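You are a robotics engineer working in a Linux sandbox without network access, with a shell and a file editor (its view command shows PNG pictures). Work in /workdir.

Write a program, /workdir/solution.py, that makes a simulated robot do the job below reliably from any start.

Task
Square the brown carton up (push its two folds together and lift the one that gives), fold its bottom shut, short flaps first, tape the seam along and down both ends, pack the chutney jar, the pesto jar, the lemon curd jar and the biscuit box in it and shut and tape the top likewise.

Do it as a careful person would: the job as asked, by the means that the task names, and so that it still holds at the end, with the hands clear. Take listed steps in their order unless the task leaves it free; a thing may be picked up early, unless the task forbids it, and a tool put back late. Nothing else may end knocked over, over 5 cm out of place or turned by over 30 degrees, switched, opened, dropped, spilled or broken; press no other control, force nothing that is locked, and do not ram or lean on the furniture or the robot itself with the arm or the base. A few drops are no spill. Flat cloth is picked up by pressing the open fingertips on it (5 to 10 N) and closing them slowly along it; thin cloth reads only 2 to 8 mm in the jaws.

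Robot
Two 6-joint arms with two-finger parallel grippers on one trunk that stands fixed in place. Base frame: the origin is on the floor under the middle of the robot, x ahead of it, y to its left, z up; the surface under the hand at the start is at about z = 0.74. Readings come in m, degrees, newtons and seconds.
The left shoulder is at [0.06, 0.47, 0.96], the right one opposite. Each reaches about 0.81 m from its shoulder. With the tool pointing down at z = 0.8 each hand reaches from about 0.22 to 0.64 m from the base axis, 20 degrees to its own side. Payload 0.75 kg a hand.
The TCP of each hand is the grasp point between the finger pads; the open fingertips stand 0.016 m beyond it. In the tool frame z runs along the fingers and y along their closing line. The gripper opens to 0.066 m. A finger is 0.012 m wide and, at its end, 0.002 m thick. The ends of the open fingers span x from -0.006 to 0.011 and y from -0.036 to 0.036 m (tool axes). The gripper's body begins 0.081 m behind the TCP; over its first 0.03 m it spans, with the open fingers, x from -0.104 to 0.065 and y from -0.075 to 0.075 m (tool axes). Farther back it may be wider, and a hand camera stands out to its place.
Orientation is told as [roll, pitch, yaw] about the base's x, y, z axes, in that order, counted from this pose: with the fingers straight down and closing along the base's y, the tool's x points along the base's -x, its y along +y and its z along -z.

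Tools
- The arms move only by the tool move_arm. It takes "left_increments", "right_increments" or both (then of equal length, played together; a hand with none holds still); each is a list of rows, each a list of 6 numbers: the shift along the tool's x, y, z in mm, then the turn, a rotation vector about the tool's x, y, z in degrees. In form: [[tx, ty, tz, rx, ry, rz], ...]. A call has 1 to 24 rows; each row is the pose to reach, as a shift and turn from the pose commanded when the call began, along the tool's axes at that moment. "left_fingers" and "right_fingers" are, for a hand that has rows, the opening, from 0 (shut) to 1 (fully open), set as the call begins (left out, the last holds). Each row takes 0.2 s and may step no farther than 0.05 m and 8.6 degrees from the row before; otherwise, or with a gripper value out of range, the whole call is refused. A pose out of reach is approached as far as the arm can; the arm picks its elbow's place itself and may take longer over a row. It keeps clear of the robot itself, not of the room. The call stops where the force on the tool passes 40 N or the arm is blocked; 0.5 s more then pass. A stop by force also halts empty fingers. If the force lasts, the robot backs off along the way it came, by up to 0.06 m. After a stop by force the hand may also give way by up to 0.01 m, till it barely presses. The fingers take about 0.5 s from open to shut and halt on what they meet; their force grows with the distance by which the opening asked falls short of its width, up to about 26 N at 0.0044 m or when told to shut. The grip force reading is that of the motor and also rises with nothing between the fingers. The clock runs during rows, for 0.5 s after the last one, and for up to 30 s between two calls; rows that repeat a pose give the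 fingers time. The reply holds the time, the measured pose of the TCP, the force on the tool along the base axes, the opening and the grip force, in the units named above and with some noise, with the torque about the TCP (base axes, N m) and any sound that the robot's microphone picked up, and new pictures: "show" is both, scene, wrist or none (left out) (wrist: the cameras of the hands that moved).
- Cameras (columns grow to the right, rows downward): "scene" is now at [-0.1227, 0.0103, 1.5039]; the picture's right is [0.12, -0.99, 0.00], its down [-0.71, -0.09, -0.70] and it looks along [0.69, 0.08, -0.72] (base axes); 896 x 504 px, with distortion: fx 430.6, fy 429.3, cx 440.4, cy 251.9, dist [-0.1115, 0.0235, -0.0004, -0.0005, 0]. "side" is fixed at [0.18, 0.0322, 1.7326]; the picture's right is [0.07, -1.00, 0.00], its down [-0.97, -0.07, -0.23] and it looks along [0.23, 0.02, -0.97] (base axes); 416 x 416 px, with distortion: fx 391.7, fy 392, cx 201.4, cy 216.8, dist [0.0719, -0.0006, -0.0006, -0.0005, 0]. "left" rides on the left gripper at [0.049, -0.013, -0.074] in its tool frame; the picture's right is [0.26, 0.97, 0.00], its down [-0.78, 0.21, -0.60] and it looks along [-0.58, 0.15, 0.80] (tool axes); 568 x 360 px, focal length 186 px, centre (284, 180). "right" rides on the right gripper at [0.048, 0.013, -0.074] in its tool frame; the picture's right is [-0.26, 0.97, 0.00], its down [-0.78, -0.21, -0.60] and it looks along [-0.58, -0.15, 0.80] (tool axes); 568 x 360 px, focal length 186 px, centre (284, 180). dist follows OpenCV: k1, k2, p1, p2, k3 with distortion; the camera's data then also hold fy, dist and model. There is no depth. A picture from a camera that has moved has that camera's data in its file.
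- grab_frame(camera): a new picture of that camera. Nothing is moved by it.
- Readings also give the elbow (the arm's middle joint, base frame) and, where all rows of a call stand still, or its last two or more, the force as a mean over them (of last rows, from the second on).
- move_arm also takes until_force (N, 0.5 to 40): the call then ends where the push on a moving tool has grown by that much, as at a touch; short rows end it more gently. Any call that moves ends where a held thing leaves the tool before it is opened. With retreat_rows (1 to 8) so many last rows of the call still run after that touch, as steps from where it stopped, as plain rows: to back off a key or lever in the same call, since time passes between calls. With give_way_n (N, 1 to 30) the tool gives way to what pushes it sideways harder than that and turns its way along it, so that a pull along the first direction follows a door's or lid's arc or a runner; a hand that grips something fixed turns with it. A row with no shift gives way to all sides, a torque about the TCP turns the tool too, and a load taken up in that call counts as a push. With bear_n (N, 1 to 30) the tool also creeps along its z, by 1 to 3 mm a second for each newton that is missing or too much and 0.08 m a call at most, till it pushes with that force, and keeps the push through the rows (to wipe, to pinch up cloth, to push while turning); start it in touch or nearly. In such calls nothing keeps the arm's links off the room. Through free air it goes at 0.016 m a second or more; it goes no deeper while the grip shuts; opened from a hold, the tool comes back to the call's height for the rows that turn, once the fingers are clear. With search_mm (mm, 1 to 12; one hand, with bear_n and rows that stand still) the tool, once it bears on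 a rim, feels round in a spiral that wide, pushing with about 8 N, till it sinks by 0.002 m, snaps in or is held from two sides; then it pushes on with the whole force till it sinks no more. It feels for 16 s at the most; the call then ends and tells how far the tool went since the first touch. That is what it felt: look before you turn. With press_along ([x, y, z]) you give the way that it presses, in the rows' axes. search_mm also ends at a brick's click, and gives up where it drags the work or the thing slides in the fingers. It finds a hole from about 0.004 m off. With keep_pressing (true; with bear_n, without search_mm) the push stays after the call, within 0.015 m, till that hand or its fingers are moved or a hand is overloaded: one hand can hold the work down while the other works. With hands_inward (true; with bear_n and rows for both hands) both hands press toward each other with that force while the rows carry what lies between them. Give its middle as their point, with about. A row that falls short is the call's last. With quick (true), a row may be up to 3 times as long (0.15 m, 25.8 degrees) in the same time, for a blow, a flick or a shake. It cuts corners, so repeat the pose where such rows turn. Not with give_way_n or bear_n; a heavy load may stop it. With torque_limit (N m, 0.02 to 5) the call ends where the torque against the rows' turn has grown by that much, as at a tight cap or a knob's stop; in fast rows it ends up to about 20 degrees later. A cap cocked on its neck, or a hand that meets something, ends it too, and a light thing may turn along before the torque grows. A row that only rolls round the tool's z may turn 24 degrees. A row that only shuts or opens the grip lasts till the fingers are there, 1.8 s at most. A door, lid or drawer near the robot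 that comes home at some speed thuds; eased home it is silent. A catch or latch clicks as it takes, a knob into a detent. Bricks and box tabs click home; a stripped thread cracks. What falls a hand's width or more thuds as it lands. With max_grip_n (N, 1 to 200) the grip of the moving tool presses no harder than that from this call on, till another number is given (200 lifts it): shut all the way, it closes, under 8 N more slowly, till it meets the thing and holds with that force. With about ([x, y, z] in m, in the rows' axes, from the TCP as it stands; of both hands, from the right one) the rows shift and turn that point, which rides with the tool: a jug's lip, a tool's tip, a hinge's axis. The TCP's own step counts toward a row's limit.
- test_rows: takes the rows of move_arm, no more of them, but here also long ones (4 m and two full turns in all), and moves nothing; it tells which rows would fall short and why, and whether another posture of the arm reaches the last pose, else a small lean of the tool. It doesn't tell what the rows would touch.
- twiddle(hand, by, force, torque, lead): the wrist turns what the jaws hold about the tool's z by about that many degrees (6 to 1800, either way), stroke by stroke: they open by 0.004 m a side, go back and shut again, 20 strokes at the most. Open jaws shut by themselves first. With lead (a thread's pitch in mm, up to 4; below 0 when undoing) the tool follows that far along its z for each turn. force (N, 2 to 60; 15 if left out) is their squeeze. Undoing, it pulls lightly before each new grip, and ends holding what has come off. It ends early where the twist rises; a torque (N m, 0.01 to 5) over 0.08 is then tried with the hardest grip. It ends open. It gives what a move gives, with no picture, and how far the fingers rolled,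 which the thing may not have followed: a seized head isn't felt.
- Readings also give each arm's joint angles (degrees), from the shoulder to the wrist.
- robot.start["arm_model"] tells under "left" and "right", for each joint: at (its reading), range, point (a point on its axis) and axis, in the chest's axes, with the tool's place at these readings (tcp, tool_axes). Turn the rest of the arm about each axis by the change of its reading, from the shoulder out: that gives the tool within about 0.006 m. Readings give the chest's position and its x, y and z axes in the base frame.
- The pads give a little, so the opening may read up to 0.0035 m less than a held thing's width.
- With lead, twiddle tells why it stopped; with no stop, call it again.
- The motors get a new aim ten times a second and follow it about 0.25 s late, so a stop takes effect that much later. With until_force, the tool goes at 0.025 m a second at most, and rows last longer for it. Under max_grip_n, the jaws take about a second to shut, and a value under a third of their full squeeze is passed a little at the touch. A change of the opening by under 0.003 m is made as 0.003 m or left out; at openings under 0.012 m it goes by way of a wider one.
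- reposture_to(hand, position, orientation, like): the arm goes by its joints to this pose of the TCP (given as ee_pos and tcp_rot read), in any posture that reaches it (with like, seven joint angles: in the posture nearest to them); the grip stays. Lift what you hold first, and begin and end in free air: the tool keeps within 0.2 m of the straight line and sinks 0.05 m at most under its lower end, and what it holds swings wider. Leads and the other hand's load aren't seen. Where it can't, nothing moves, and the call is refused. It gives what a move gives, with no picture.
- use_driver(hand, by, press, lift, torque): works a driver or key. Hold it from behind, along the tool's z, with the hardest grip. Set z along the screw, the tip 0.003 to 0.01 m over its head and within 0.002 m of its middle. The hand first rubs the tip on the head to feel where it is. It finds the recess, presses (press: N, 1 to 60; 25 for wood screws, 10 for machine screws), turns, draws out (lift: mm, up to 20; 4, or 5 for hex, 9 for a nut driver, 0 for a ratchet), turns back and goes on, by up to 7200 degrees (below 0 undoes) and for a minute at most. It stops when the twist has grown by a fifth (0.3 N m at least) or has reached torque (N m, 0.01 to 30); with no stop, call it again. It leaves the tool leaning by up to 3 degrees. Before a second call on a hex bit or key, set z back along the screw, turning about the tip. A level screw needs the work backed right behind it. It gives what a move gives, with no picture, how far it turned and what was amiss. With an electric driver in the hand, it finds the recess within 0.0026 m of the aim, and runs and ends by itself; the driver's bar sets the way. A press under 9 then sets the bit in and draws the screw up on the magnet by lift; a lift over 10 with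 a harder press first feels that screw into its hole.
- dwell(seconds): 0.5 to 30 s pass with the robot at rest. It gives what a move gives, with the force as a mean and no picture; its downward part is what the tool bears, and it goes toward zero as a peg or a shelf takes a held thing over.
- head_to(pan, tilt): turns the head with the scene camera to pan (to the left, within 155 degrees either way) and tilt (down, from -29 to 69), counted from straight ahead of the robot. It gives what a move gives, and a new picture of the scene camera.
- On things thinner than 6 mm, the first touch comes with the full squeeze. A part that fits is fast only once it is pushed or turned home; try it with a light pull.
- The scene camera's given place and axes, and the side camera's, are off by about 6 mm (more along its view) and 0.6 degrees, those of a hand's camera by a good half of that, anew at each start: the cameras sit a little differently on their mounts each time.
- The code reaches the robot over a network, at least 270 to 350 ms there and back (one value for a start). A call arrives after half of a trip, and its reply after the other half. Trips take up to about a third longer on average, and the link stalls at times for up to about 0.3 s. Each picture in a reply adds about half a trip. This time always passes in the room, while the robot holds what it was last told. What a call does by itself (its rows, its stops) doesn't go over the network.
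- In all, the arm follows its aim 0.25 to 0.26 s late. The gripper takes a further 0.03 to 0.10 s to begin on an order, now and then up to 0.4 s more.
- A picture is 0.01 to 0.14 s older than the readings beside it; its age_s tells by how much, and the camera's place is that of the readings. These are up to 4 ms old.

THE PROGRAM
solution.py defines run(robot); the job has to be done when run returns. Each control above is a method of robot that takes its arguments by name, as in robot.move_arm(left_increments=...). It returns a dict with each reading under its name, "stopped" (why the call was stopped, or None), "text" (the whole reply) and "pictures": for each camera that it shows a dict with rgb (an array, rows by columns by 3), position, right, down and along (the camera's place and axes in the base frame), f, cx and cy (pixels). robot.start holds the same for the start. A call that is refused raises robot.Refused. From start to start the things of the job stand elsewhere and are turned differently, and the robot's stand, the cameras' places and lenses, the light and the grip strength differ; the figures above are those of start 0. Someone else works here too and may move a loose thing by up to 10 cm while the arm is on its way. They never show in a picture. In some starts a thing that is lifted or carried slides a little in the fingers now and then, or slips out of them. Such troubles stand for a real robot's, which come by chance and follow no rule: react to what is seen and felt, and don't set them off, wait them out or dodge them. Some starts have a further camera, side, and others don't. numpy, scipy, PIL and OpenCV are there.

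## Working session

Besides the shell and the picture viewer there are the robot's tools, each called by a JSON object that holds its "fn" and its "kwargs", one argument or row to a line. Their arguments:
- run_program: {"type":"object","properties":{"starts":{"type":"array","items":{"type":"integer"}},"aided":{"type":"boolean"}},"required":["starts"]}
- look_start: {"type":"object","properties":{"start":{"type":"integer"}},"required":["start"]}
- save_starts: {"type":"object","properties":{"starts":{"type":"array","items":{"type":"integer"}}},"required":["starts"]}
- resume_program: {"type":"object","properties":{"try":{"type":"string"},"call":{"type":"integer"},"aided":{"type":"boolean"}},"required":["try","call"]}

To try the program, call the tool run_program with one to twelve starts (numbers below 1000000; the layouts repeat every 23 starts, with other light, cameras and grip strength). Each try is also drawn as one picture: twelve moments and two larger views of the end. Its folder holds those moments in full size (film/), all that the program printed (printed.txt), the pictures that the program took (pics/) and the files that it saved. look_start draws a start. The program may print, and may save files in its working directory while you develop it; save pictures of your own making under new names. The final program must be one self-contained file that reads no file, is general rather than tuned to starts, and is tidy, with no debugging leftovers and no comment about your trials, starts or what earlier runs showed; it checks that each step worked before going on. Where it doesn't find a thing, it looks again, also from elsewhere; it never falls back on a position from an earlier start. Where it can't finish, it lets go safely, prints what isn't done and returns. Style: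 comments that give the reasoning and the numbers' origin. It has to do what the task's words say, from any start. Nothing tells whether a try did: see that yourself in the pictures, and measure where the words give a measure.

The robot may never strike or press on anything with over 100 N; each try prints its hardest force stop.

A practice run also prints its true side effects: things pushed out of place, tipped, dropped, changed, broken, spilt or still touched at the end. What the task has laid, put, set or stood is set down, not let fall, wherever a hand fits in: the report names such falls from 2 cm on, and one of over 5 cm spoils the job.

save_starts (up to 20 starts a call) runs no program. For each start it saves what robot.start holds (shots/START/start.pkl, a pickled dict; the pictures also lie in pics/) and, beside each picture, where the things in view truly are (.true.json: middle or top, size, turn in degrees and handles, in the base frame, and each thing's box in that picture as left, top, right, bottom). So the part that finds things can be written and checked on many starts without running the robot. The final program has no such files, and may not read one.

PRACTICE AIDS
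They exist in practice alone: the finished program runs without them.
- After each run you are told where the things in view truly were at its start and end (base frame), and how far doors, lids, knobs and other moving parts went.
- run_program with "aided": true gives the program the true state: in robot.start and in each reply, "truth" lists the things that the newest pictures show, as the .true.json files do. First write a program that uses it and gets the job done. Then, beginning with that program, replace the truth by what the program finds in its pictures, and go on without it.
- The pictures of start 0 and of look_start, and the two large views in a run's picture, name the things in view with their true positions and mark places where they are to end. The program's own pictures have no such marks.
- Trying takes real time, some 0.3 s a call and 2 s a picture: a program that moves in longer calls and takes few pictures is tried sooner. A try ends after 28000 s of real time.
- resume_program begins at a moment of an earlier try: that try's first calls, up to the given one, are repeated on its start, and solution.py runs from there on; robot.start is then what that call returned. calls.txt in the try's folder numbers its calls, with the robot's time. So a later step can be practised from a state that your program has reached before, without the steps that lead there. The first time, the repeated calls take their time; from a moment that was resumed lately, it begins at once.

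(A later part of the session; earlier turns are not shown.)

{"fn": "run_program", "kwargs": {
  "starts": [0,3,5,7,10,22],
  "aided": true
}}

```text
start 0: the program ran to its end; ended at 1060 s after 693 calls; force stops 0; side effects: none; picture: runs/102_start0/film.png
truly, at the start (base frame, m): brown carton middle [0.358, 0.006, 0.742], turned -72.0 degrees; chutney jar middle [0.684, 0.192, 0.778], turned 73.0 degrees; brown carton inside top [0.316, -0.008, 0.818], turned -72.0 degrees; pesto jar middle [0.605, 0.204, 0.778], turned 82.0 degrees; lemon curd jar middle [0.526, 0.217, 0.778], turned 91.0 degrees; biscuit box middle [0.447, 0.229, 0.774], turned 81.0 degrees; brown carton back bottom flap middle [0.319, -0.164, 0.751], turned to 0.0 degrees (shut 90.0, open 0.0); brown carton back wall middle [0.404, -0.137, 0.751], turned to 178.0 degrees (shut 90.0, open 0.0); brown carton front bottom flap middle [0.274, -0.021, 0.742], turned to 0.0 degrees (shut 90.0, open 0.0); brown carton left bottom flap middle [0.27, 0.004, 0.748], turned to 0.0 degrees (shut 90.0, open 0.0); brown carton left wall middle [0.351, 0.03, 0.748], turned to 2.0 degrees (shut 90.0, open 0.0); brown carton back top flap middle [0.488, -0.11, 0.751], turned to 0.0 degrees (shut 90.0, open 0.0); brown carton front top flap middle [0.443, 0.033, 0.742], turned to 0.0 degrees (shut 90.0, open 0.0); brown carton left top flap middle [0.432, 0.055, 0.748], turned to 0.0 degrees (shut 90.0, open 0.0); pantry tray middle [0.558, 0.212, 0.746], turned 81.0 degrees
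truly, at the end (base frame, m): brown carton middle [0.365, 0.01, 0.792], turned -23.0 degrees; chutney jar middle [0.273, -0.074, 0.782], turned -23.0 degrees; brown carton inside top [0.335, -0.06, 0.748], turned -23.0 degrees; pesto jar middle [0.342, -0.103, 0.781], turned -19.0 degrees; lemon curd jar middle [0.402, -0.073, 0.782], turned 47.0 degrees; biscuit box middle [0.336, -0.026, 0.777], turned 67.0 degrees; brown carton back top flap middle [0.305, -0.147, 0.878], turned to -22.1 degrees (shut 90.0, open 0.0); brown carton right top flap middle [0.445, -0.106, 0.875], turned to -21.9 degrees (shut 90.0, open 0.0); brown carton back wall middle [0.311, -0.134, 0.792], turned to 92.6 degrees (shut 90.0, open 0.0); brown carton front top flap middle [0.371, 0.023, 0.878], turned to -22.0 degrees (shut 90.0, open 0.0); brown carton left top flap middle [0.231, -0.017, 0.875], turned to -21.9 degrees (shut 90.0, open 0.0); brown carton right wall middle [0.432, -0.102, 0.792], turned to 87.4 degrees (shut 90.0, open 0.0); brown carton back bottom flap middle [0.326, -0.098, 0.742], turned to 90.0 degrees (shut 90.0, open 0.0); brown carton left wall middle [0.244, -0.022, 0.792], turned to 87.4 degrees (shut 90.0, open 0.0); brown carton left bottom flap middle [0.28, -0.035, 0.745], turned to 89.7 degrees (shut 90.0, open 0.0); brown carton front bottom flap middle [0.35, -0.025, 0.742], turned to 90.0 degrees (shut 90.0, open 0.0)
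truly, parts that move: brown carton back bottom flap turns from 90 (shut) to 0 (open) degrees: 0 at the start, -12.7 to 90.3 on the way, 90 at the end; brown carton back wall turns from 90 (shut) to 0 (open) degrees: 178 at the start, 45 to 178 on the way, 92.6 at the end; brown carton front bottom flap turns from 90 (shut) to 0 (open) degrees: 0 at the start, -36.4 to 90.3 on the way, 90 at the end; brown carton left bottom flap turns from 90 (shut) to 0 (open) degrees: 0 at the start, -1.9 to 98 on the way, 89.7 at the end; brown carton left wall turns from 90 (shut) to 0 (open) degrees: 2 at the start, 2 to 135 on the way, 87.4 at the end; brown carton back top flap turns from 90 (shut) to 0 (open) degrees: 0 at the start, -41.1 to 4.9 on the way, -22.1 at the end; brown carton front top flap turns from 90 (shut) to 0 (open) degrees: 0 at the start, -41.9 to 4.5 on the way, -22 at the end; brown carton left top flap turns from 90 (shut) to 0 (open) degrees: 0 at the start, -30.3 to 0.3 on the way, -21.9 at the end

start 3: the program ran to its end; ended at 396 s after 254 calls; force stops 0; side effects: carton left bottom is still touched; carton right bottom is still touched; picture: runs/102_start3/film.png
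truly, at the start (base frame, m): brown carton middle [0.434, -0.184, 0.742], turned -57.0 degrees; chutney jar middle [0.54, 0.041, 0.778], turned 55.0 degrees; brown carton inside top [0.397, -0.208, 0.818], turned -57.0 degrees; pesto jar middle [0.469, 0.077, 0.778], turned 64.0 degrees; lemon curd jar middle [0.397, 0.114, 0.778], turned 73.0 degrees; biscuit box middle [0.326, 0.15, 0.774], turned 63.0 degrees; brown carton left bottom flap middle [0.349, -0.21, 0.748], turned to 0.0 degrees (shut 90.0, open 0.0); brown carton left wall middle [0.421, -0.163, 0.748], turned to 2.0 degrees (shut 90.0, open 0.0); brown carton front bottom flap middle [0.36, -0.233, 0.742], turned to 0.0 degrees (shut 90.0, open 0.0); brown carton left top flap middle [0.492, -0.117, 0.748], turned to 0.0 degrees (shut 90.0, open 0.0); pantry tray middle [0.426, 0.099, 0.746], turned 63.0 degrees; brown carton front top flap middle [0.509, -0.135, 0.742], turned to 0.0 degrees (shut 90.0, open 0.0); brown carton back bottom flap middle [0.442, -0.358, 0.751], turned to 0.0 degrees (shut 90.0, open 0.0); brown carton back wall middle [0.516, -0.31, 0.751], turned to 178.0 degrees (shut 90.0, open 0.0); brown carton back top flap middle [0.591, -0.261, 0.751], turned to 0.0 degrees (shut 90.0, open 0.0)
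truly, at the end (base frame, m): brown carton middle [0.349, 0.004, 0.866], turned 153.0 degrees; chutney jar middle [0.54, 0.041, 0.778], turned 55.0 degrees; brown carton inside top [0.315, -0.065, 0.911], turned 153.0 degrees; pesto jar middle [0.469, 0.077, 0.778], turned 64.0 degrees; lemon curd jar middle [0.397, 0.114, 0.778], turned 73.0 degrees; biscuit box middle [0.326, 0.15, 0.774], turned 63.0 degrees; brown carton right bottom flap middle [0.254, -0.036, 0.905], turned to 103.1 degrees (shut 90.0, open 0.0); brown carton left bottom flap middle [0.37, -0.092, 0.915], turned to 87.0 degrees (shut 90.0, open 0.0); brown carton back bottom flap middle [0.275, -0.134, 0.955], turned to -3.8 degrees (shut 90.0, open 0.0); brown carton front bottom flap middle [0.351, 0.007, 0.955], turned to -5.0 degrees (shut 90.0, open 0.0); brown carton right wall middle [0.222, -0.018, 0.866], turned to 88.2 degrees (shut 90.0, open 0.0); brown carton back wall middle [0.276, -0.131, 0.866], turned to 91.8 degrees (shut 90.0, open 0.0); brown carton left wall middle [0.403, -0.11, 0.866], turned to 88.2 degrees (shut 90.0, open 0.0); brown carton front top flap middle [0.349, 0.003, 0.778], turned to 0.8 degrees (shut 90.0, open 0.0); brown carton back top flap middle [0.276, -0.131, 0.778], turned to -0.1 degrees (shut 90.0, open 0.0); brown carton left top flap middle [0.404, -0.11, 0.782], turned to -1.2 degrees (shut 90.0, open 0.0)
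truly, parts that move: brown carton left bottom flap turns from 90 (shut) to 0 (open) degrees: 0 at the start, -2 to 91 on the way, 87 at the end; brown carton left wall turns from 90 (shut) to 0 (open) degrees: 2 at the start, 2 to 135 on the way, 88.2 at the end; brown carton front bottom flap turns from 90 (shut) to 0 (open) degrees: 0 at the start, -33.9 to 3 on the way, -5 at the end; brown carton left top flap turns from 90 (shut) to 0 (open) degrees: 0 at the start, -1.2 to 0 on the way, -1.2 at the end; brown carton front top flap turns from 90 (shut) to 0 (open) degrees: 0 at the start, -5.1 to 2.4 on the way, 0.8 at the end; brown carton back bottom flap turns from 90 (shut) to 0 (open) degrees: 0 at the start, -14.3 to 0 on the way, -3.8 at the end; brown carton back wall turns from 90 (shut) to 0 (open) degrees: 178 at the start, 45 to 178 on the way, 91.8 at the end; brown carton back top flap turns from 90 (shut) to 0 (open) degrees: 0 at the start, -0.5 to 6.3 on the way, -0.1 at the end

start 5: the program ran to its end; ended at 395 s after 254 calls; force stops 0; side effects: carton right is still touched; carton left bottom is still touched; carton right bottom is still touched; picture: runs/102_start5/film.png
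truly, at the start (base frame, m): brown carton middle [0.365, -0.046, 0.742], turned -101.0 degrees; chutney jar middle [0.648, 0.282, 0.778], turned 98.0 degrees; brown carton inside top [0.322, -0.037, 0.818], turned -101.0 degrees; pesto jar middle [0.571, 0.26, 0.778], turned 107.0 degrees; lemon curd jar middle [0.494, 0.237, 0.778], turned 116.0 degrees; biscuit box middle [0.418, 0.215, 0.774], turned 106.0 degrees; brown carton left bottom flap middle [0.287, -0.004, 0.748], turned to 0.0 degrees (shut 90.0, open 0.0); brown carton front bottom flap middle [0.278, -0.028, 0.742], turned to 0.0 degrees (shut 90.0, open 0.0); brown carton left wall middle [0.37, -0.021, 0.748], turned to 2.0 degrees (shut 90.0, open 0.0); brown carton back bottom flap middle [0.249, -0.175, 0.751], turned to 0.0 degrees (shut 90.0, open 0.0); brown carton back wall middle [0.336, -0.193, 0.751], turned to 178.0 degrees (shut 90.0, open 0.0); brown carton left top flap middle [0.454, -0.038, 0.748], turned to 0.0 degrees (shut 90.0, open 0.0); brown carton front top flap middle [0.452, -0.063, 0.742], turned to 0.0 degrees (shut 90.0, open 0.0); pantry tray middle [0.525, 0.246, 0.746], turned 106.0 degrees; brown carton back top flap middle [0.423, -0.21, 0.751], turned to 0.0 degrees (shut 90.0, open 0.0)
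truly, at the end (base frame, m): brown carton middle [0.323, 0.011, 0.866], turned 159.0 degrees; chutney jar middle [0.648, 0.282, 0.778], turned 98.0 degrees; brown carton inside top [0.295, -0.06, 0.911], turned 159.0 degrees; pesto jar middle [0.571, 0.26, 0.778], turned 107.0 degrees; lemon curd jar middle [0.494, 0.237, 0.778], turned 116.0 degrees; biscuit box middle [0.418, 0.215, 0.774], turned 106.0 degrees; brown carton left bottom flap middle [0.358, -0.085, 0.928], turned to 68.0 degrees (shut 90.0, open 0.0); brown carton right bottom flap middle [0.237, -0.037, 0.915], turned to 87.0 degrees (shut 90.0, open 0.0); brown carton back bottom flap middle [0.269, -0.135, 0.955], turned to -3.2 degrees (shut 90.0, open 0.0); brown carton front bottom flap middle [0.324, 0.015, 0.955], turned to -5.4 degrees (shut 90.0, open 0.0); brown carton back wall middle [0.27, -0.133, 0.866], turned to 89.3 degrees (shut 90.0, open 0.0); brown carton right wall middle [0.201, -0.024, 0.866], turned to 90.7 degrees (shut 90.0, open 0.0); brown carton left wall middle [0.391, -0.097, 0.866], turned to 90.7 degrees (shut 90.0, open 0.0); brown carton front top flap middle [0.323, 0.011, 0.778], turned to 1.1 degrees (shut 90.0, open 0.0); brown carton back top flap middle [0.27, -0.132, 0.778], turned to 0.3 degrees (shut 90.0, open 0.0); brown carton right top flap middle [0.202, -0.024, 0.782], turned to 1.3 degrees (shut 90.0, open 0.0)
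truly, parts that move: brown carton left bottom flap turns from 90 (shut) to 0 (open) degrees: 0 at the start, -1.3 to 83.9 on the way, 68 at the end; brown carton front bottom flap turns from 90 (shut) to 0 (open) degrees: 0 at the start, -34 to 3.1 on the way, -5.4 at the end; brown carton left wall turns from 90 (shut) to 0 (open) degrees: 2 at the start, 2 to 135 on the way, 90.7 at the end; brown carton back bottom flap turns from 90 (shut) to 0 (open) degrees: 0 at the start, -14.9 to 0 on the way, -3.2 at the end; brown carton back wall turns from 90 (shut) to 0 (open) degrees: 178 at the start, 45 to 178 on the way, 89.3 at the end; brown carton left top flap turns from 90 (shut) to 0 (open) degrees: 0 at the start, -1.2 to 0 on the way, -1.2 at the end; brown carton front top flap turns from 90 (shut) to 0 (open) degrees: 0 at the start, -0.5 to 2.4 on the way, 1.1 at the end; brown carton back top flap turns from 90 (shut) to 0 (open) degrees: 0 at the start, -1.1 to 3.3 on the way, 0.3 at the end

start 7: the program ran to its end; ended at 1086 s after 682 calls; force stops 0; side effects: none; picture: runs/102_start7/film.png
truly, at the start (base frame, m): chutney jar middle [0.46, 0.131, 0.778], turned -90.0 degrees; brown carton inside top [0.426, -0.19, 0.818], turned -85.0 degrees; pesto jar middle [0.539, 0.142, 0.778], turned -81.0 degrees; lemon curd jar middle [0.619, 0.154, 0.778], turned -72.0 degrees; biscuit box middle [0.698, 0.165, 0.774], turned -82.0 degrees; brown carton left bottom flap middle [0.384, -0.169, 0.748], turned to 0.0 degrees (shut 90.0, open 0.0); brown carton front bottom flap middle [0.382, -0.194, 0.742], turned to 0.0 degrees (shut 90.0, open 0.0); brown carton left wall middle [0.468, -0.161, 0.748], turned to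 2.0 degrees (shut 90.0, open 0.0); brown carton back bottom flap middle [0.394, -0.343, 0.751], turned to 0.0 degrees (shut 90.0, open 0.0); brown carton left top flap middle [0.553, -0.154, 0.748], turned to 0.0 degrees (shut 90.0, open 0.0); brown carton back wall middle [0.483, -0.336, 0.751], turned to 178.0 degrees (shut 90.0, open 0.0); brown carton front top flap middle [0.559, -0.179, 0.742], turned to 0.0 degrees (shut 90.0, open 0.0); yellow napkin middle [0.521, 0.449, 0.742], its own corners [[0.7, 0.273, 0.74], [0.701, 0.626, 0.74], [0.34, 0.623, 0.74], [0.34, 0.274, 0.74]], 100% lying open
truly, at the end (base frame, m): brown carton middle [0.387, 0.028, 0.792], turned -22.0 degrees; chutney jar middle [0.425, -0.049, 0.782], turned -119.0 degrees; pesto jar middle [0.369, -0.082, 0.781], turned -173.0 degrees; lemon curd jar middle [0.301, -0.053, 0.782], turned -168.0 degrees; biscuit box middle [0.698, 0.165, 0.774], turned -82.0 degrees; brown carton front top flap middle [0.393, 0.042, 0.878], turned to -22.8 degrees (shut 90.0, open 0.0); brown carton back top flap middle [0.33, -0.131, 0.878], turned to -22.9 degrees (shut 90.0, open 0.0); brown carton left top flap middle [0.253, -0.002, 0.874], turned to -22.3 degrees (shut 90.0, open 0.0); brown carton right top flap middle [0.47, -0.087, 0.875], turned to -21.8 degrees (shut 90.0, open 0.0); brown carton left wall middle [0.267, -0.007, 0.792], turned to 87.4 degrees (shut 90.0, open 0.0); brown carton front bottom flap middle [0.373, -0.007, 0.742], turned to 90.0 degrees (shut 90.0, open 0.0); brown carton back wall middle [0.336, -0.117, 0.792], turned to 92.6 degrees (shut 90.0, open 0.0); pantry tray middle [0.587, 0.149, 0.746], turned -82.0 degrees; brown carton right wall middle [0.456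, -0.082, 0.792], turned to 87.4 degrees (shut 90.0, open 0.0); brown carton left bottom flap middle [0.303, -0.019, 0.745], turned to 89.7 degrees (shut 90.0, open 0.0); brown carton right bottom flap middle [0.42, -0.07, 0.745], turned to 89.7 degrees (shut 90.0, open 0.0)
truly, parts that move: brown carton left bottom flap turns from 90 (shut) to 0 (open) degrees: 0 at the start, -2.1 to 100.5 on the way, 89.7 at the end; brown carton front bottom flap turns from 90 (shut) to 0 (open) degrees: 0 at the start, -34.2 to 90.3 on the way, 90 at the end; brown carton left wall turns from 90 (shut) to 0 (open) degrees: 2 at the start, 2 to 135 on the way, 87.4 at the end; brown carton back bottom flap turns from 90 (shut) to 0 (open) degrees: 0 at the start, -13.8 to 90.3 on the way, 90 at the end; brown carton left top flap turns from 90 (shut) to 0 (open) degrees: 0 at the start, -30.8 to 0.1 on the way, -22.3 at the end; brown carton back wall turns from 90 (shut) to 0 (open) degrees: 178 at the start, 45 to 178 on the way, 92.6 at the end; brown carton front top flap turns from 90 (shut) to 0 (open) degrees: 0 at the start, -43.2 to 5.8 on the way, -22.8 at the end; brown carton back top flap turns from 90 (shut) to 0 (open) degrees: 0 at the start, -42.2 to 6 on the way, -22.9 at the end

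start 10: the program ran to its end; ended at 773 s after 498 calls; force stops 1, the hardest at 47 N; side effects: tape gun is still touched; picture: runs/102_start10/film.png
truly, at the start (base frame, m): brown carton middle [0.502, -0.125, 0.742], turned -86.0 degrees; chutney jar middle [0.419, 0.081, 0.778], turned -93.0 degrees; brown carton inside top [0.458, -0.129, 0.818], turned -86.0 degrees; pesto jar middle [0.498, 0.088, 0.778], turned -84.0 degrees; lemon curd jar middle [0.578, 0.096, 0.778], turned -75.0 degrees; biscuit box middle [0.658, 0.103, 0.774], turned -85.0 degrees; brown carton back bottom flap middle [0.425, -0.281, 0.751], turned to 0.0 degrees (shut 90.0, open 0.0); brown carton front bottom flap middle [0.414, -0.132, 0.742], turned to 0.0 degrees (shut 90.0, open 0.0); brown carton left bottom flap middle [0.416, -0.107, 0.748], turned to 0.0 degrees (shut 90.0, open 0.0); brown carton back wall middle [0.513, -0.275, 0.751], turned to 178.0 degrees (shut 90.0, open 0.0); brown carton left wall middle [0.5, -0.1, 0.748], turned to 2.0 degrees (shut 90.0, open 0.0); brown carton back top flap middle [0.602, -0.268, 0.751], turned to 0.0 degrees (shut 90.0, open 0.0); brown carton left top flap middle [0.585, -0.094, 0.748], turned to 0.0 degrees (shut 90.0, open 0.0); brown carton front top flap middle [0.591, -0.119, 0.742], turned to 0.0 degrees (shut 90.0, open 0.0); yellow napkin middle [0.521, 0.449, 0.742], its own corners [[0.7, 0.273, 0.74], [0.701, 0.626, 0.74], [0.34, 0.623, 0.74], [0.34, 0.274, 0.74]], 100% lying open; pantry tray middle [0.546, 0.093, 0.746], turned -85.0 degrees
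truly, at the end (base frame, m): brown carton middle [0.82, -0.51, 0.843], turned 15.0 degrees; chutney jar middle [0.418, 0.087, 0.778], turned -94.0 degrees; brown carton inside top [0.757, -0.573, 0.847], turned 15.0 degrees; pesto jar middle [0.497, 0.093, 0.778], turned -85.0 degrees; lemon curd jar middle [0.577, 0.099, 0.778], turned -76.0 degrees; biscuit box middle [0.657, 0.104, 0.774], turned -86.0 degrees; red tape gun middle [0.641, -0.601, 0.946], turned -9.0 degrees; brown carton back wall middle [0.671, -0.55, 0.843], turned to 87.6 degrees (shut 90.0, open 0.0); brown carton back bottom flap middle [0.718, -0.617, 0.842], turned to 47.1 degrees (shut 90.0, open 0.0); brown carton right bottom flap middle [0.762, -0.575, 0.907], turned to 88.6 degrees (shut 90.0, open 0.0); brown carton back top flap middle [0.649, -0.464, 0.843], turned to 1.3 degrees (shut 90.0, open 0.0); brown carton right wall middle [0.749, -0.529, 0.945], turned to 92.4 degrees (shut 90.0, open 0.0); brown carton left bottom flap middle [0.754, -0.577, 0.78], turned to 88.6 degrees (shut 90.0, open 0.0); brown carton front bottom flap middle [0.815, -0.593, 0.845], turned to 43.1 degrees (shut 90.0, open 0.0); brown carton left wall middle [0.741, -0.531, 0.742], turned to 92.4 degrees (shut 90.0, open 0.0); brown carton left top flap middle [0.719, -0.449, 0.742], turned to 1.0 degrees (shut 90.0, open 0.0)
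truly, parts that move: brown carton back bottom flap turns from 90 (shut) to 0 (open) degrees: 0 at the start, -15.2 to 90.3 on the way, 47.1 at the end; brown carton front bottom flap turns from 90 (shut) to 0 (open) degrees: 0 at the start, -33.1 to 90.3 on the way, 43.1 at the end; brown carton left bottom flap turns from 90 (shut) to 0 (open) degrees: 0 at the start, -0.9 to 95.6 on the way, 88.6 at the end; brown carton back wall turns from 90 (shut) to 0 (open) degrees: 178 at the start, 45 to 178 on the way, 87.6 at the end; brown carton left wall turns from 90 (shut) to 0 (open) degrees: 2 at the start, 2 to 135 on the way, 92.4 at the end; brown carton back top flap turns from 90 (shut) to 0 (open) degrees: 0 at the start, -0.7 to 4.5 on the way, 1.3 at the end; brown carton left top flap turns from 90 (shut) to 0 (open) degrees: 0 at the start, -1.4 to 1 on the way, 1 at the end; brown carton front top flap turns from 90 (shut) to 0 (open) degrees: 0 at the start, -1 to 4.1 on the way, 0.2 at the end

start 22: the program ran to its end; ended at 1037 s after 645 calls; force stops 0; side effects: none; picture: runs/102_start22/film.png
truly, at the start (base frame, m): chutney jar middle [0.396, 0.125, 0.778], turned -95.0 degrees; brown carton inside top [0.454, -0.12, 0.818], turned -115.0 degrees; pesto jar middle [0.476, 0.128, 0.778], turned -86.0 degrees; lemon curd jar middle [0.556, 0.132, 0.778], turned -77.0 degrees; biscuit box middle [0.636, 0.136, 0.774], turned -87.0 degrees; brown carton back bottom flap middle [0.349, -0.237, 0.751], turned to 0.0 degrees (shut 90.0, open 0.0); pantry tray middle [0.524, 0.131, 0.746], turned -87.0 degrees; brown carton front bottom flap middle [0.414, -0.102, 0.742], turned to 0.0 degrees (shut 90.0, open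 0.0); brown carton left bottom flap middle [0.428, -0.08, 0.748], turned to 0.0 degrees (shut 90.0, open 0.0); brown carton back wall middle [0.43, -0.275, 0.751], turned to 178.0 degrees (shut 90.0, open 0.0); brown carton left wall middle [0.505, -0.117, 0.748], turned to 2.0 degrees (shut 90.0, open 0.0)
truly, at the end (base frame, m): brown carton middle [0.367, 0.017, 0.792], turned -23.0 degrees; chutney jar middle [0.401, -0.066, 0.782], turned -99.0 degrees; brown carton inside top [0.336, -0.054, 0.748], turned -23.0 degrees; pesto jar middle [0.342, -0.097, 0.781], turned -174.0 degrees; lemon curd jar middle [0.276, -0.063, 0.782], turned -172.0 degrees; biscuit box middle [0.636, 0.136, 0.774], turned -87.0 degrees; brown carton front top flap middle [0.372, 0.03, 0.878], turned to -22.4 degrees (shut 90.0, open 0.0); brown carton back top flap middle [0.306, -0.141, 0.878], turned to -23.1 degrees (shut 90.0, open 0.0); brown carton left top flap middle [0.232, -0.011, 0.875], turned to -22.0 degrees (shut 90.0, open 0.0); brown carton left wall middle [0.246, -0.016, 0.792], turned to 87.4 degrees (shut 90.0, open 0.0); brown carton right top flap middle [0.447, -0.1, 0.874], turned to -22.5 degrees (shut 90.0, open 0.0); brown carton back wall middle [0.312, -0.127, 0.792], turned to 92.6 degrees (shut 90.0, open 0.0); brown carton front bottom flap middle [0.352, -0.019, 0.742], turned to 90.0 degrees (shut 90.0, open 0.0); pantry tray middle [0.524, 0.13, 0.746], turned -87.0 degrees; brown carton left bottom flap middle [0.281, -0.029, 0.745], turned to 89.7 degrees (shut 90.0, open 0.0); brown carton right wall middle [0.433, -0.095, 0.792], turned to 87.4 degrees (shut 90.0, open 0.0)
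truly, parts that move: brown carton back bottom flap turns from 90 (shut) to 0 (open) degrees: 0 at the start, -15.9 to 90.3 on the way, 90 at the end; brown carton front bottom flap turns from 90 (shut) to 0 (open) degrees: 0 at the start, -35.1 to 90.3 on the way, 90 at the end; brown carton left bottom flap turns from 90 (shut) to 0 (open) degrees: 0 at the start, -1.5 to 97.2 on the way, 89.7 at the end; brown carton back wall turns from 90 (shut) to 0 (open) degrees: 178 at the start, 45 to 178 on the way, 92.6 at the end; brown carton left wall turns from 90 (shut) to 0 (open) degrees: 2 at the start, 2 to 135 on the way, 87.4 at the end; brown carton back top flap turns from 90 (shut) to 0 (open) degrees: 0 at the start, -42.3 to 7.6 on the way, -23.1 at the end; brown carton front top flap turns from 90 (shut) to 0 (open) degrees: 0 at the start, -42.5 to 3.8 on the way, -22.4 at the end; brown carton left top flap turns from 90 (shut) to 0 (open) degrees: 0 at the start, -31.3 to 0.3 on the way, -22 at the end
```

```bash
cd /workdir; ./L 102 'FAILED|STOPPED| gun ' | cut -c1-200; for s in 3 5; do a=$(grep '== fold_short' runs/102_start$s/log.txt | head -1| awk '{print $4}'); echo "## $s"; SED='s/fold_short_flaps/fs/' W=150 ./TR 102_start$s $((a+10)) 999; grep fold_short_flaps: runs/102_start$s/log.txt | cut -c1-140; done
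```

```text
---- 102_start0
#371 gun i 42 40 40 tool(-1 -8 -4) seat 49.0 -9.8 gap 21.6
FAILED 691 PicklingError("Can't pickle <class '<run_path>.Thing'>: import of module '<run_path>' failed") mark:1991
---- 102_start10
#427 gun  46 42 42 tool(0 -1 -12) seat 51.9 -10.3 gap 21.8
STOPPED 496 stopped in row 18 (right hand): the force on the tool passed its limit at 47 N (the readings are from after th return_gun:1588
FAILED 496 Stopped('stopped in row 18 (right hand): the force on the tool passed its limit at 47 N (the readings are from after the stop); the commanded pose is now the measured one') return
---- 102_start22
#336 gun i 48 45 45 tool(1 -1 -4) seat 50.3 -10.1 gap 21.8
FAILED 643 Failed('not all things to pack are to be seen') pack:1898 pack_next:1886
---- 102_start3
FAILED 252 Failed('the right hand does not come to rest between the short flaps') fold_short_flaps:1434
---- 102_start5
FAILED 252 Stopped('out of reach') fold_short_flaps:1427 ratchet:1386 move:281 send:307
---- 102_start7
#379 gun i 45 42 42 tool(3 -2 -0) seat 49.7 -10.3 gap 21.8
FAILED 680 Failed('not all things to pack are to be seen') pack:1898 pack_next:1886
10:19
## 3

194 fs:1421 l(285 -39 961) lag(-2 -1 -1) F(-4 10 0) r(394 -99 965) lag(2 -2 2) F(12 9 2) T (356 -70 866) yaw 159 c81 u(26 26 -3 -4)
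196 fs:1421 l(294 -46 954) lag(1 2 -2) F(-5 11 4) r(384 -96 958) lag(-0 1 -1) F(10 8 5) T (355 -73 866) yaw 159 c81 u(40 39 -4 -4)
198 fs:1423 l(298 -49 949) lag(4 2 -3) F(-4 6 5) T (355 -73 866) yaw 159 c81 u(48 39 -7 -4)
200 fs:1423 l(301 -52 945) lag(6 2 -7) F(-4 -1 13) T (355 -74 866) yaw 159 c81 u(55 39 -9 -4)
202 fs:1423 l(303 -54 941) lag(8 4 -11) F(-6 4 18) T (355 -75 866) yaw 159 c81 u(63 40 -13 -4)
204 fs:1423 l(303 -59 939) lag(11 8 -18) F(-6 4 21) T (354 -79 866) yaw 159 c82 u(66 41 -14 -4)
206 fs:1423 l(299 -60 948) lag(3 1 -8) F(-1 4 -2) T (351 -78 866) yaw 160 c84 u(55 41 -4 -4)
208 fs:1423 l(314 -48 915) lag(-0 -3 3) F(2 -2 6) T (351 -74 866) yaw 158 c88 u(100 41 -4 -4)
210 fs:1423 l(315 -49 912) lag(-1 -2 5) F(1 -5 6) T (351 -74 866) yaw 158 c87 u(103 40 -4 -4)
215 fs:1427 r(366 -95 952) lag(1 -1 -1) F(9 8 4) T (332 -71 866) yaw 156 c87 u(101 40 -4 -5)
217 fs:1427 r(359 -91 944) lag(1 -2 -3) F(6 5 6) T (332 -71 866) yaw 156 c87 u(102 53 -4 -5)
219 fs:1427 r(353 -89 933) lag(3 -3 -4) F(2 3 7) T (332 -71 866) yaw 156 c87 u(102 68 -4 -5)
221 fs:1427 r(348 -87 914) lag(6 -4 3) F(0 1 6) T (332 -72 866) yaw 156 c87 u(102 90 -4 -5)
226 fs:1427 r(341 -95 938) lag(1 2 14) F(2 0 -12) T (328 -73 866) yaw 153 c88 u(101 65 -4 -5)
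228 fs:1427 r(338 -93 936) lag(-5 4 6) F(9 7 0) T (325 -73 867) yaw 153 c87 u(101 66 -4 -5)
230 fs:1427 r(329 -88 927) lag(1 1 2) F(1 0 3) T (319 -69 866) yaw 153 c87 u(100 77 -4 -5)
232 fs:1427 r(328 -86 915) lag(1 0 1) F(1 0 7) T (319 -68 866) yaw 153 c87 u(101 89 -4 -5)
235 fs:1427 r(326 -91 938) lag(5 0 14) F(-2 -3 -16) T (317 -68 866) yaw 152 c88 u(92 66 -4 -5)
237 fs:1427 r(326 -90 934) lag(-4 4 7) F(7 6 -5) T (315 -68 866) yaw 152 c88 u(94 69 -4 -5)
239 fs:1427 r(321 -87 927) lag(-2 3 3) F(3 1 6) T (315 -68 866) yaw 153 c88 u(98 77 -4 -5)
241 fs:1427 r(321 -85 919) lag(-4 2 -3) F(2 0 12) T (315 -66 866) yaw 153 c88 u(103 84 -4 -5)
244 fs:1427 r(321 -90 938) lag(5 1 13) F(-2 -4 -17) T (314 -68 866) yaw 153 c88 u(89 66 -4 -5)
246 fs:1427 r(321 -89 933) lag(-4 5 9) F(6 5 -4) T (313 -67 866) yaw 153 c88 u(92 71 -4 -5)
248 fs:1427 r(320 -87 926) lag(-7 6 3) F(4 -0 6) T (312 -65 866) yaw 153 c88 u(98 78 -4 -5)
250 fs:1427 r(320 -85 918) lag(-8 5 -2) F(4 -2 11) g64.8 T (313 -64 866) yaw 153 c88 u(102 86 -4 -5)
#185 fold_short_flaps:1404 sh(85) T (356 -69 866) yaw 160 tilt 0 c81 u(15 14 -3 -4) | d(7 -0 -1) r(-0 0 0) c-0 u(3 2 13 1)
#214 fold_short_flaps:1424 sh(67 69 75) x3 T (351 -74 867) yaw 158 tilt 0 c87 u(104 40 -4 -4) | d(9 -1 -2) r(-0 0 0) c1 u(-4 7 14 2)
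#225 fold_short_flaps:1428 sh(73 59 58) x3 T (332 -72 866) yaw 156 tilt 0 c87 u(102 91 -4 -5) | d(6 1 -1) r(-0 -0 -0) c-0 u(-4 3 1 1)
#234 fold_short_flaps:1428 sh(81) T (320 -68 866) yaw 153 tilt 0 c87 u(101 89 -4 -5) | d(7 -1 -2) r(-0 -0 -0) c0 u(-4 -0 -0 1)
#243 fold_short_flaps:1428 sh(81) T (315 -66 866) yaw 153 tilt 0 c88 u(103 85 -4 -5) | d(7 0 -2) r(-0 -0 -0) c-0 u(-6 5 -0 1)
#252 fold_short_flaps:1428 sh(79) T (313 -64 866) yaw 153 tilt 0 c88 u(102 86 -4 -5) | d(6 0 -2) r(-0 -0 -0) c-0 u(9 4 -0 1)
FAILED 252 Failed('the right hand does not come to rest between the short flaps') fold_short_flaps:1434
## 5

208 fs:1421 l(287 -48 962) lag(-4 0 -2) F(-4 10 2) r(397 -104 965) lag(2 -0 2) F(10 6 1) T (358 -76 866) yaw 161 c80 u(26 26 -2 -4)
210 fs:1421 l(294 -56 957) lag(1 3 -5) F(-5 10 4) r(386 -101 959) lag(-1 2 -1) F(11 8 4) T (357 -79 866) yaw 161 c79 u(37 38 -5 -5)
212 fs:1423 l(298 -58 953) lag(3 4 -7) F(-5 9 8) T (357 -79 866) yaw 161 c80 u(45 38 -7 -5)
214 fs:1423 l(302 -61 948) lag(5 4 -9) F(-5 1 15) T (357 -79 866) yaw 161 c80 u(53 38 -11 -5)
216 fs:1423 l(304 -63 944) lag(7 5 -14) F(-6 1 20) T (357 -80 866) yaw 161 c80 u(60 38 -15 -5)
218 fs:1423 l(300 -66 954) lag(4 3 -8) F(-1 5 -2) T (354 -79 866) yaw 164 c83 u(50 38 -5 -5)
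220 fs:1423 l(307 -64 940) lag(6 6 -13) F(-3 -4 15) T (354 -77 866) yaw 162 c85 u(70 38 -8 -5)
222 fs:1423 l(303 -66 950) lag(3 2 -8) F(-2 10 0) T (354 -76 866) yaw 163 c85 u(57 38 -4 -5)
224 fs:1423 l(310 -59 925) lag(3 1 0) F(-0 -1 8) T (351 -73 866) yaw 161 c87 u(91 38 -3 -5)
226 fs:1423 l(315 -56 914) lag(-1 -2 3) F(1 -2 6) T (350 -73 866) yaw 161 c87 u(103 37 -3 -5)
229 fs:1427 r(363 -93 949) lag(3 -3 2) F(8 8 4) T (319 -62 866) yaw 162 c87 u(97 29 -3 -5)
231 fs:1427 r(359 -94 943) lag(-1 1 -2) F(8 8 6) T (318 -63 866) yaw 161 c88 u(97 36 -3 -5)
233 fs:1427 r(359 -95 934) lag(-5 3 -5) F(6 3 9) T (318 -63 866) yaw 161 c88 u(97 47 -3 -5)
235 fs:1427 r(354 -92 917) lag(-1 1 -1) F(0 -1 9) T (318 -62 866) yaw 161 c88 u(98 82 -3 -5)
238 fs:1427 r(339 -92 938) lag(-6 6 14) F(5 -1 -14) T (306 -62 866) yaw 160 c87 u(92 50 -3 -5)
240 fs:1427 r(334 -91 936) lag(-10 9 6) F(12 7 -2) T (302 -62 866) yaw 161 c87 u(92 54 -3 -5)
242 fs:1427 r(324 -86 926) lag(-4 5 3) F(5 2 3) T (299 -59 866) yaw 161 c88 u(91 71 -3 -5)
244 fs:1427 r(323 -84 918) lag(-5 4 -2) F(2 0 13) T (300 -58 866) yaw 161 c88 u(94 84 -3 -5)
247 fs:1427 r(319 -89 932) lag(-6 8 19) F(7 3 -16) T (298 -60 866) yaw 160 c90 u(85 65 -3 -5)
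249 fs:1427 r(317 -91 932) lag(-13 12 10) F(13 8 -2) T (296 -61 866) yaw 159 c91 u(85 65 -3 -5)
251 fs:1427 r(317 -91 930) lag(-17 14 -1) F(11 5 0) T (296 -61 866) yaw 159 c91 u(87 67 -3 -5)
#199 fold_short_flaps:1404 sh(92) T (357 -73 866) yaw 162 tilt 0 c80 u(14 14 -2 -4) | d(7 -1 -1) r(-0 -0 -0) c0 u(4 2 9 -1)
#228 fold_short_flaps:1424 sh(78) T (350 -73 866) yaw 161 tilt 0 c87 u(103 37 -3 -5) | d(7 -1 -1) r(0 -0 0) c0 u(-3 15 10 -2)
#237 fold_short_flaps:1428 sh(91) T (318 -62 866) yaw 161 tilt 0 c88 u(98 83 -3 -5) | d(9 -2 -1) r(0 -0 0) c0 u(2 9 10 -2)
#246 fold_short_flaps:1428 sh(91) T (300 -58 866) yaw 161 tilt 0 c88 u(94 84 -3 -5) | d(7 -1 -2) r(0 -0 1) c-0 u(7 7 7 -2)
FAILED 252 Stopped('out of reach') fold_short_flaps:1427 ratchet:1386 move:281 send:307
```

```bash
cd /workdir; for s in 10 22; do a=$(grep '== lay_tape' runs/102_start$s/log.txt | head -1| awk '{print $4}'); b=$(grep '== return_gun' runs/102_start$s/log.txt | head -1| awk '{print $4}'); SED='s/lay_tape//; s/ u\([^)]*\)//; s/ yaw / y/; s/ r\([^)]*\)//; s/ c8.//; s/ tool\([^)]*\)//' W=190 ./TR 102_start$s $((a+8)) $b | grep -v ' l(' | awk -v s=$s 's==10||NR>10'; done; for s in 0 7 10 22; do sed -n '/== lay_tape/,/== turn_over/p' runs/102_start$s/log.txt | grep heard | sed 's/ heard://; s/rip/r/g; s/, //g' | tr -d '\n'; echo; done
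```

```text
436 :1622 lag(-1 -0 2) F(2 0 -7) g21.8 T (366 -107 866) y152 | roller(-145 -20 -39) read(-145 -0 -40) goal(-145 -0 -38) phi 105 105 105 seat 52.7 -10.9
438 :1623 lag(-1 -0 3) F(15 5 -2) g21.8 T (366 -107 866) y152 | roller(-127 -19 -41) read(-127 0 -40) goal(-128 -0 -38) phi 105 105 105 seat 52.8 -11.1
440 :1623 lag(-0 -0 1) F(15 4 -1) g21.8 T (366 -107 866) y152 | roller(-129 -20 -39) read(-129 -1 -39) goal(-128 -0 -38) phi 105 105 105 seat 52.7 -11.1
442 :1624 lag(1 -0 0) F(16 2 -2) g22.4 T (366 -107 866) y152 | roller(-115 -18 -44) read(-103 1 -38) goal(-104 -0 -38) phi 101 105 105 seat 52.7 -14.9
444 :1625 lag(13 -16 0) F(-11 -3 -10) g21.8 T (366 -107 866) y152 | roller(-76 -27 24) read(-78 -6 25) goal(-104 -0 22) phi 107 107 105 seat 53.0 -11.0
446 :1626 lag(-1 -0 3) F(13 6 1) g21.8 T (366 -107 866) y152 | roller(-92 -20 16) read(-90 -0 19) goal(-90 -0 22) phi 99 100 100 seat 53.0 -11.9
448 :1627 lag(1 1 -7) F(10 3 8) g21.8 T (366 -107 866) y152 | roller(-85 -22 15) read(-89 -2 15) goal(-90 -0 8) phi 101 100 100 seat 52.6 -10.2
450 :1628 lag(-2 3 -7) F(7 4 8) g21.8 T (366 -107 866) y152 | roller(-2 -22 15) read(-7 -2 15) goal(-5 -0 8) phi 102 100 100 seat 52.8 -9.4
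462 :1638 lag(-148 81 -42) F(3 3 10) g21.8 T (365 -100 866) y149 | roller(34 -16 14) read(29 5 16) goal(90 12 8) phi 80 79 47 seat 53.6 -10.2
464 :1638 lag(-49 26 -15) F(1 -7 1) g22.4 T (364 -101 866) y149 | roller(51 -8 12) read(59 11 9) goal(90 10 8) phi 51 55 47 seat 52.6 -14.9
466 :1638 lag(-1 0 2) F(2 -8 -1) g22.7 T (364 -101 866) y149 | roller(78 -8 11) read(87 12 7) goal(90 10 8) phi 42 47 47 seat 53.0 -15.4
468 :1639 lag(3 -0 5) F(3 -9 -5) g21.8 T (364 -101 866) y149 | roller(137 -4 -8) read(132 16 0) goal(125 12 10) phi 36 35 33 seat 53.4 -9.9
470 :1640 lag(1 -0 4) F(3 -10 -4) g21.8 T (364 -101 866) y149 | roller(135 -4 -19) read(132 15 -8) goal(130 13 0) phi 16 14 13 seat 52.9 -10.3
472 :1641 lag(5 -1 6) F(-9 12 -6) g21.8 T (366 -102 866) y149 | roller(118 -7 -24) read(114 12 -10) goal(109 11 -2) phi 16 14 13 seat 53.3 -9.2
474 :1645 lag(4 0 3) F(-6 3 -1) g21.8 T (367 -102 866) y149 c90 | roller(119 -7 -29) read(114 13 -15) goal(109 11 -8) phi 17 14 13 seat 53.5 -8.9
476 :1645 lag(3 0 4) F(-4 2 -1) g21.8 T (367 -102 866) y149 c90 | roller(119 -6 -36) read(114 13 -22) goal(109 11 -14) phi 17 14 13 seat 53.4 -8.9
478 :1645 lag(3 0 3) F(-6 3 -0) g21.8 T (367 -102 866) y149 c90 | roller(120 -6 -43) read(114 13 -27) goal(109 11 -20) phi 18 14 13 seat 53.4 -8.3
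480 :1645 lag(3 0 2) F(-5 3 -0) g21.8 T (367 -102 866) y149 c90 | roller(118 -7 -47) read(114 12 -32) goal(109 11 -26) phi 17 14 13 seat 53.5 -9.0
482 :1646 lag(10 -9 27) F(-4 11 -4) g23.0 T (368 -103 866) y149 c90 | roller(122 -7 -54) read(100 15 -38) goal(114 11 -26) phi 53 46 55 seat 54.3 -4.5
484 :1646 lag(-9 3 6) F(-2 12 -3) g23.0 T (368 -103 866) y149 c90 | roller(125 -7 -43) read(101 13 -30) goal(114 11 -26) phi 61 54 55 seat 53.7 -4.3
486 :1647 lag(1 -1 5) F(-0 2 -8) g23.0 T (368 -103 866) y149 c90 | roller(173 -5 44) read(147 14 55) goal(144 13 60) phi 67 60 60 seat 53.6 -4.4
488 :1648 lag(1 -1 4) F(-1 7 1) g23.0 T (368 -103 866) y149 c90 | roller(164 145 95) read(138 164 105) goal(136 162 110) phi 67 60 60 seat 53.6 -4.3
375 :1638 lag(-50 26 -18) F(1 -7 1) g21.8 T (328 -89 866) y152 | roller(62 3 12) read(65 1 11) goal(95 1 8) phi 56 55 47 seat 46.6 -10.8
377 :1638 lag(-3 1 -1) F(3 -8 1) g21.8 T (328 -89 866) y152 | roller(86 4 11) read(88 2 11) goal(95 1 8) phi 46 46 47 seat 46.5 -11.0
379 :1639 lag(1 1 5) F(4 -9 -4) g21.8 T (328 -89 866) y152 | roller(135 6 -1) read(135 4 0) goal(130 1 10) phi 35 35 33 seat 46.6 -10.6
381 :1640 lag(1 -0 3) F(4 -12 -3) g21.8 T (328 -89 866) y152 | roller(139 6 -10) read(138 3 -7) goal(135 1 0) phi 15 14 13 seat 46.4 -10.0
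383 :1641 lag(1 0 5) F(-10 15 -7) g21.8 T (329 -91 866) y153 | roller(117 4 -15) read(115 -1 -10) goal(113 -3 -2) phi 15 14 13 seat 45.9 -9.5
385 :1645 lag(-0 2 5) F(-5 4 -1) g21.8 T (329 -92 866) y154 | roller(117 -1 -22) read(114 -3 -16) goal(114 -6 -8) phi 16 14 13 seat 46.8 -9.1
387 :1645 lag(0 2 3) F(-4 -0 -2) g21.8 T (329 -92 866) y154 | roller(116 -1 -25) read(114 -3 -20) goal(114 -6 -14) phi 15 14 13 seat 46.7 -9.6
389 :1645 lag(-1 1 3) F(-4 1 -2) g21.8 T (329 -92 866) y154 | roller(117 -1 -31) read(114 -3 -26) goal(114 -6 -20) phi 15 14 13 seat 46.5 -9.5
391 :1645 lag(-1 1 3) F(-4 3 -2) g21.8 T (329 -92 866) y154 | roller(116 -2 -38) read(114 -4 -32) goal(114 -6 -26) phi 16 14 13 seat 46.8 -9.2
393 :1646 lag(13 -9 28) F(-5 12 -5) g22.1 T (330 -94 866) y154 | roller(120 -3 -46) read(110 -3 -39) goal(119 -8 -26) phi 51 47 55 seat 47.2 -6.9
395 :1646 lag(-5 4 5) F(-5 12 -3) g22.1 T (330 -94 866) y154 | roller(120 -5 -35) read(113 -4 -31) goal(119 -8 -26) phi 58 55 55 seat 47.5 -7.7
397 :1647 lag(2 -0 4) F(-0 2 -8) g22.1 T (330 -94 866) y154 | roller(161 -8 52) read(152 -7 55) goal(149 -9 60) phi 64 60 60 seat 47.7 -7.0
399 :1648 lag(3 -1 4) F(-2 8 1) g22.1 T (330 -94 866) y154 | roller(166 141 103) read(160 143 105) goal(155 141 110) phi 64 61 60 seat 47.9 -7.7
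  [384] r  [386] r  [392] rrr  [394] r  [406] rr  [408] r  [410] rr  [416] r  [418] r  [424] r  [426] snap
  [394] r  [396] r  [400] r  [402] rrr  [414] rrr  [416] r  [418] rr  [424] r  [434] rsnap
  [472] r  [478] r  [482] snap
  [351] r  [353] rr  [359] rrr  [373] rrr  [375] r  [377] rr  [383] r  [385] r  [393] rsnap
```

```bash
cd /workdir; grep -E "^#.*(lay_tape|hold_seam|fold_right|fold_left)" runs/102_start10/log.txt | cut -c1-150; for s in 0 7 22; do grep -E "^#.*(lay_tape|turn_over)" runs/102_start$s/log.txt | head -2| cut -c1-150; done; n(){ grep -E "^#.*turn_over" runs/102_start$1/log.txt | head -1 | awk '{print substr($1,2)}'; }; CROP=300,150,600,400 SC=1.9 python3 dev/pic.py 102_start0:$(n 0) 102_start7:$(n 7) 102_start22:$(n 22) 102_start10:429,489,495
```

```text
#333 fold_left_flap:1462 sh(88) T (369 -100 866) yaw 153 tilt 0 c88 u(94 94 -3 -7) | d(-2 -2 -3) r(-0 0 0) c-0 u(-4 -5 0 0)
#356 fold_left_flap:1475 sh(89) T (369 -102 866) yaw 152 tilt 0 c87 u(96 96 -3 48) | d(-1 -3 -3) r(0 0 0) c-0 u(-6 -9 1 4)
#369 fold_right_flap:1485 sh(90) T (365 -108 866) yaw 152 tilt 0 c87 u(90 90 -3 90) | d(-0 -2 -4) r(0 0 0) c-0 u(0 -7 1 1)
#394 hold_seam:1506 sh(90) T (367 -104 866) yaw 152 tilt 0 c87 u(90 90 90 90) | d(-1 -2 -4) r(-0 0 0) c-1 u(0 -8 -0 1)
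#413 hold_seam:1523 sh(90) T (366 -106 866) yaw 152 tilt 0 c87 u(90 90 90 90) | d(-0 -2 -4) r(-0 0 0) c-1 u(0 -6 -0 1)
#429 lay_tape:1613 sh(91) T (366 -107 866) yaw 152 tilt 0 c87 u(90 90 90 90) | d(0 -2 -4) r(-0 0 0) c-0 u(0 -6 -0 1)
#373 lay_tape:1613 sh(100) T (339 -82 866) yaw 153 tilt 0 c87 u(90 90 90 90) l(1 -1 5 0) | d(6 -4 -4) r(0 0 1) c0 u(0 -9 -0 0)
#445 turn_over:1685 sh(92) T (339 -88 866) yaw 154 tilt 0 c87 u(90 90 90 90) | d(8 0 -4) r(-0 0 1) c0 u(0 -9 -0 -0)
#381 lay_tape:1613 sh(97) T (372 -61 866) yaw 153 tilt 0 c87 u(90 90 90 90) | d(2 -2 -3) r(-0 0 -0) c-0 u(0 -12 -0 1)
#454 turn_over:1685 sh(85) T (384 -73 866) yaw 156 tilt 0 c87 u(90 90 90 90) | d(2 -2 -3) r(-0 0 -0) c0 u(0 -12 -0 1)
#338 lay_tape:1613 sh(99) T (328 -89 866) yaw 152 tilt 0 c87 u(90 90 90 90) | d(6 0 -3) r(0 -0 0) c-0 u(0 -11 -0 1)
#413 turn_over:1685 sh(90) T (329 -93 866) yaw 154 tilt 0 c87 u(90 90 90 90) | d(6 1 -3) r(0 -0 0) c0 u(0 -11 -0 1)
(1710, 950)
```

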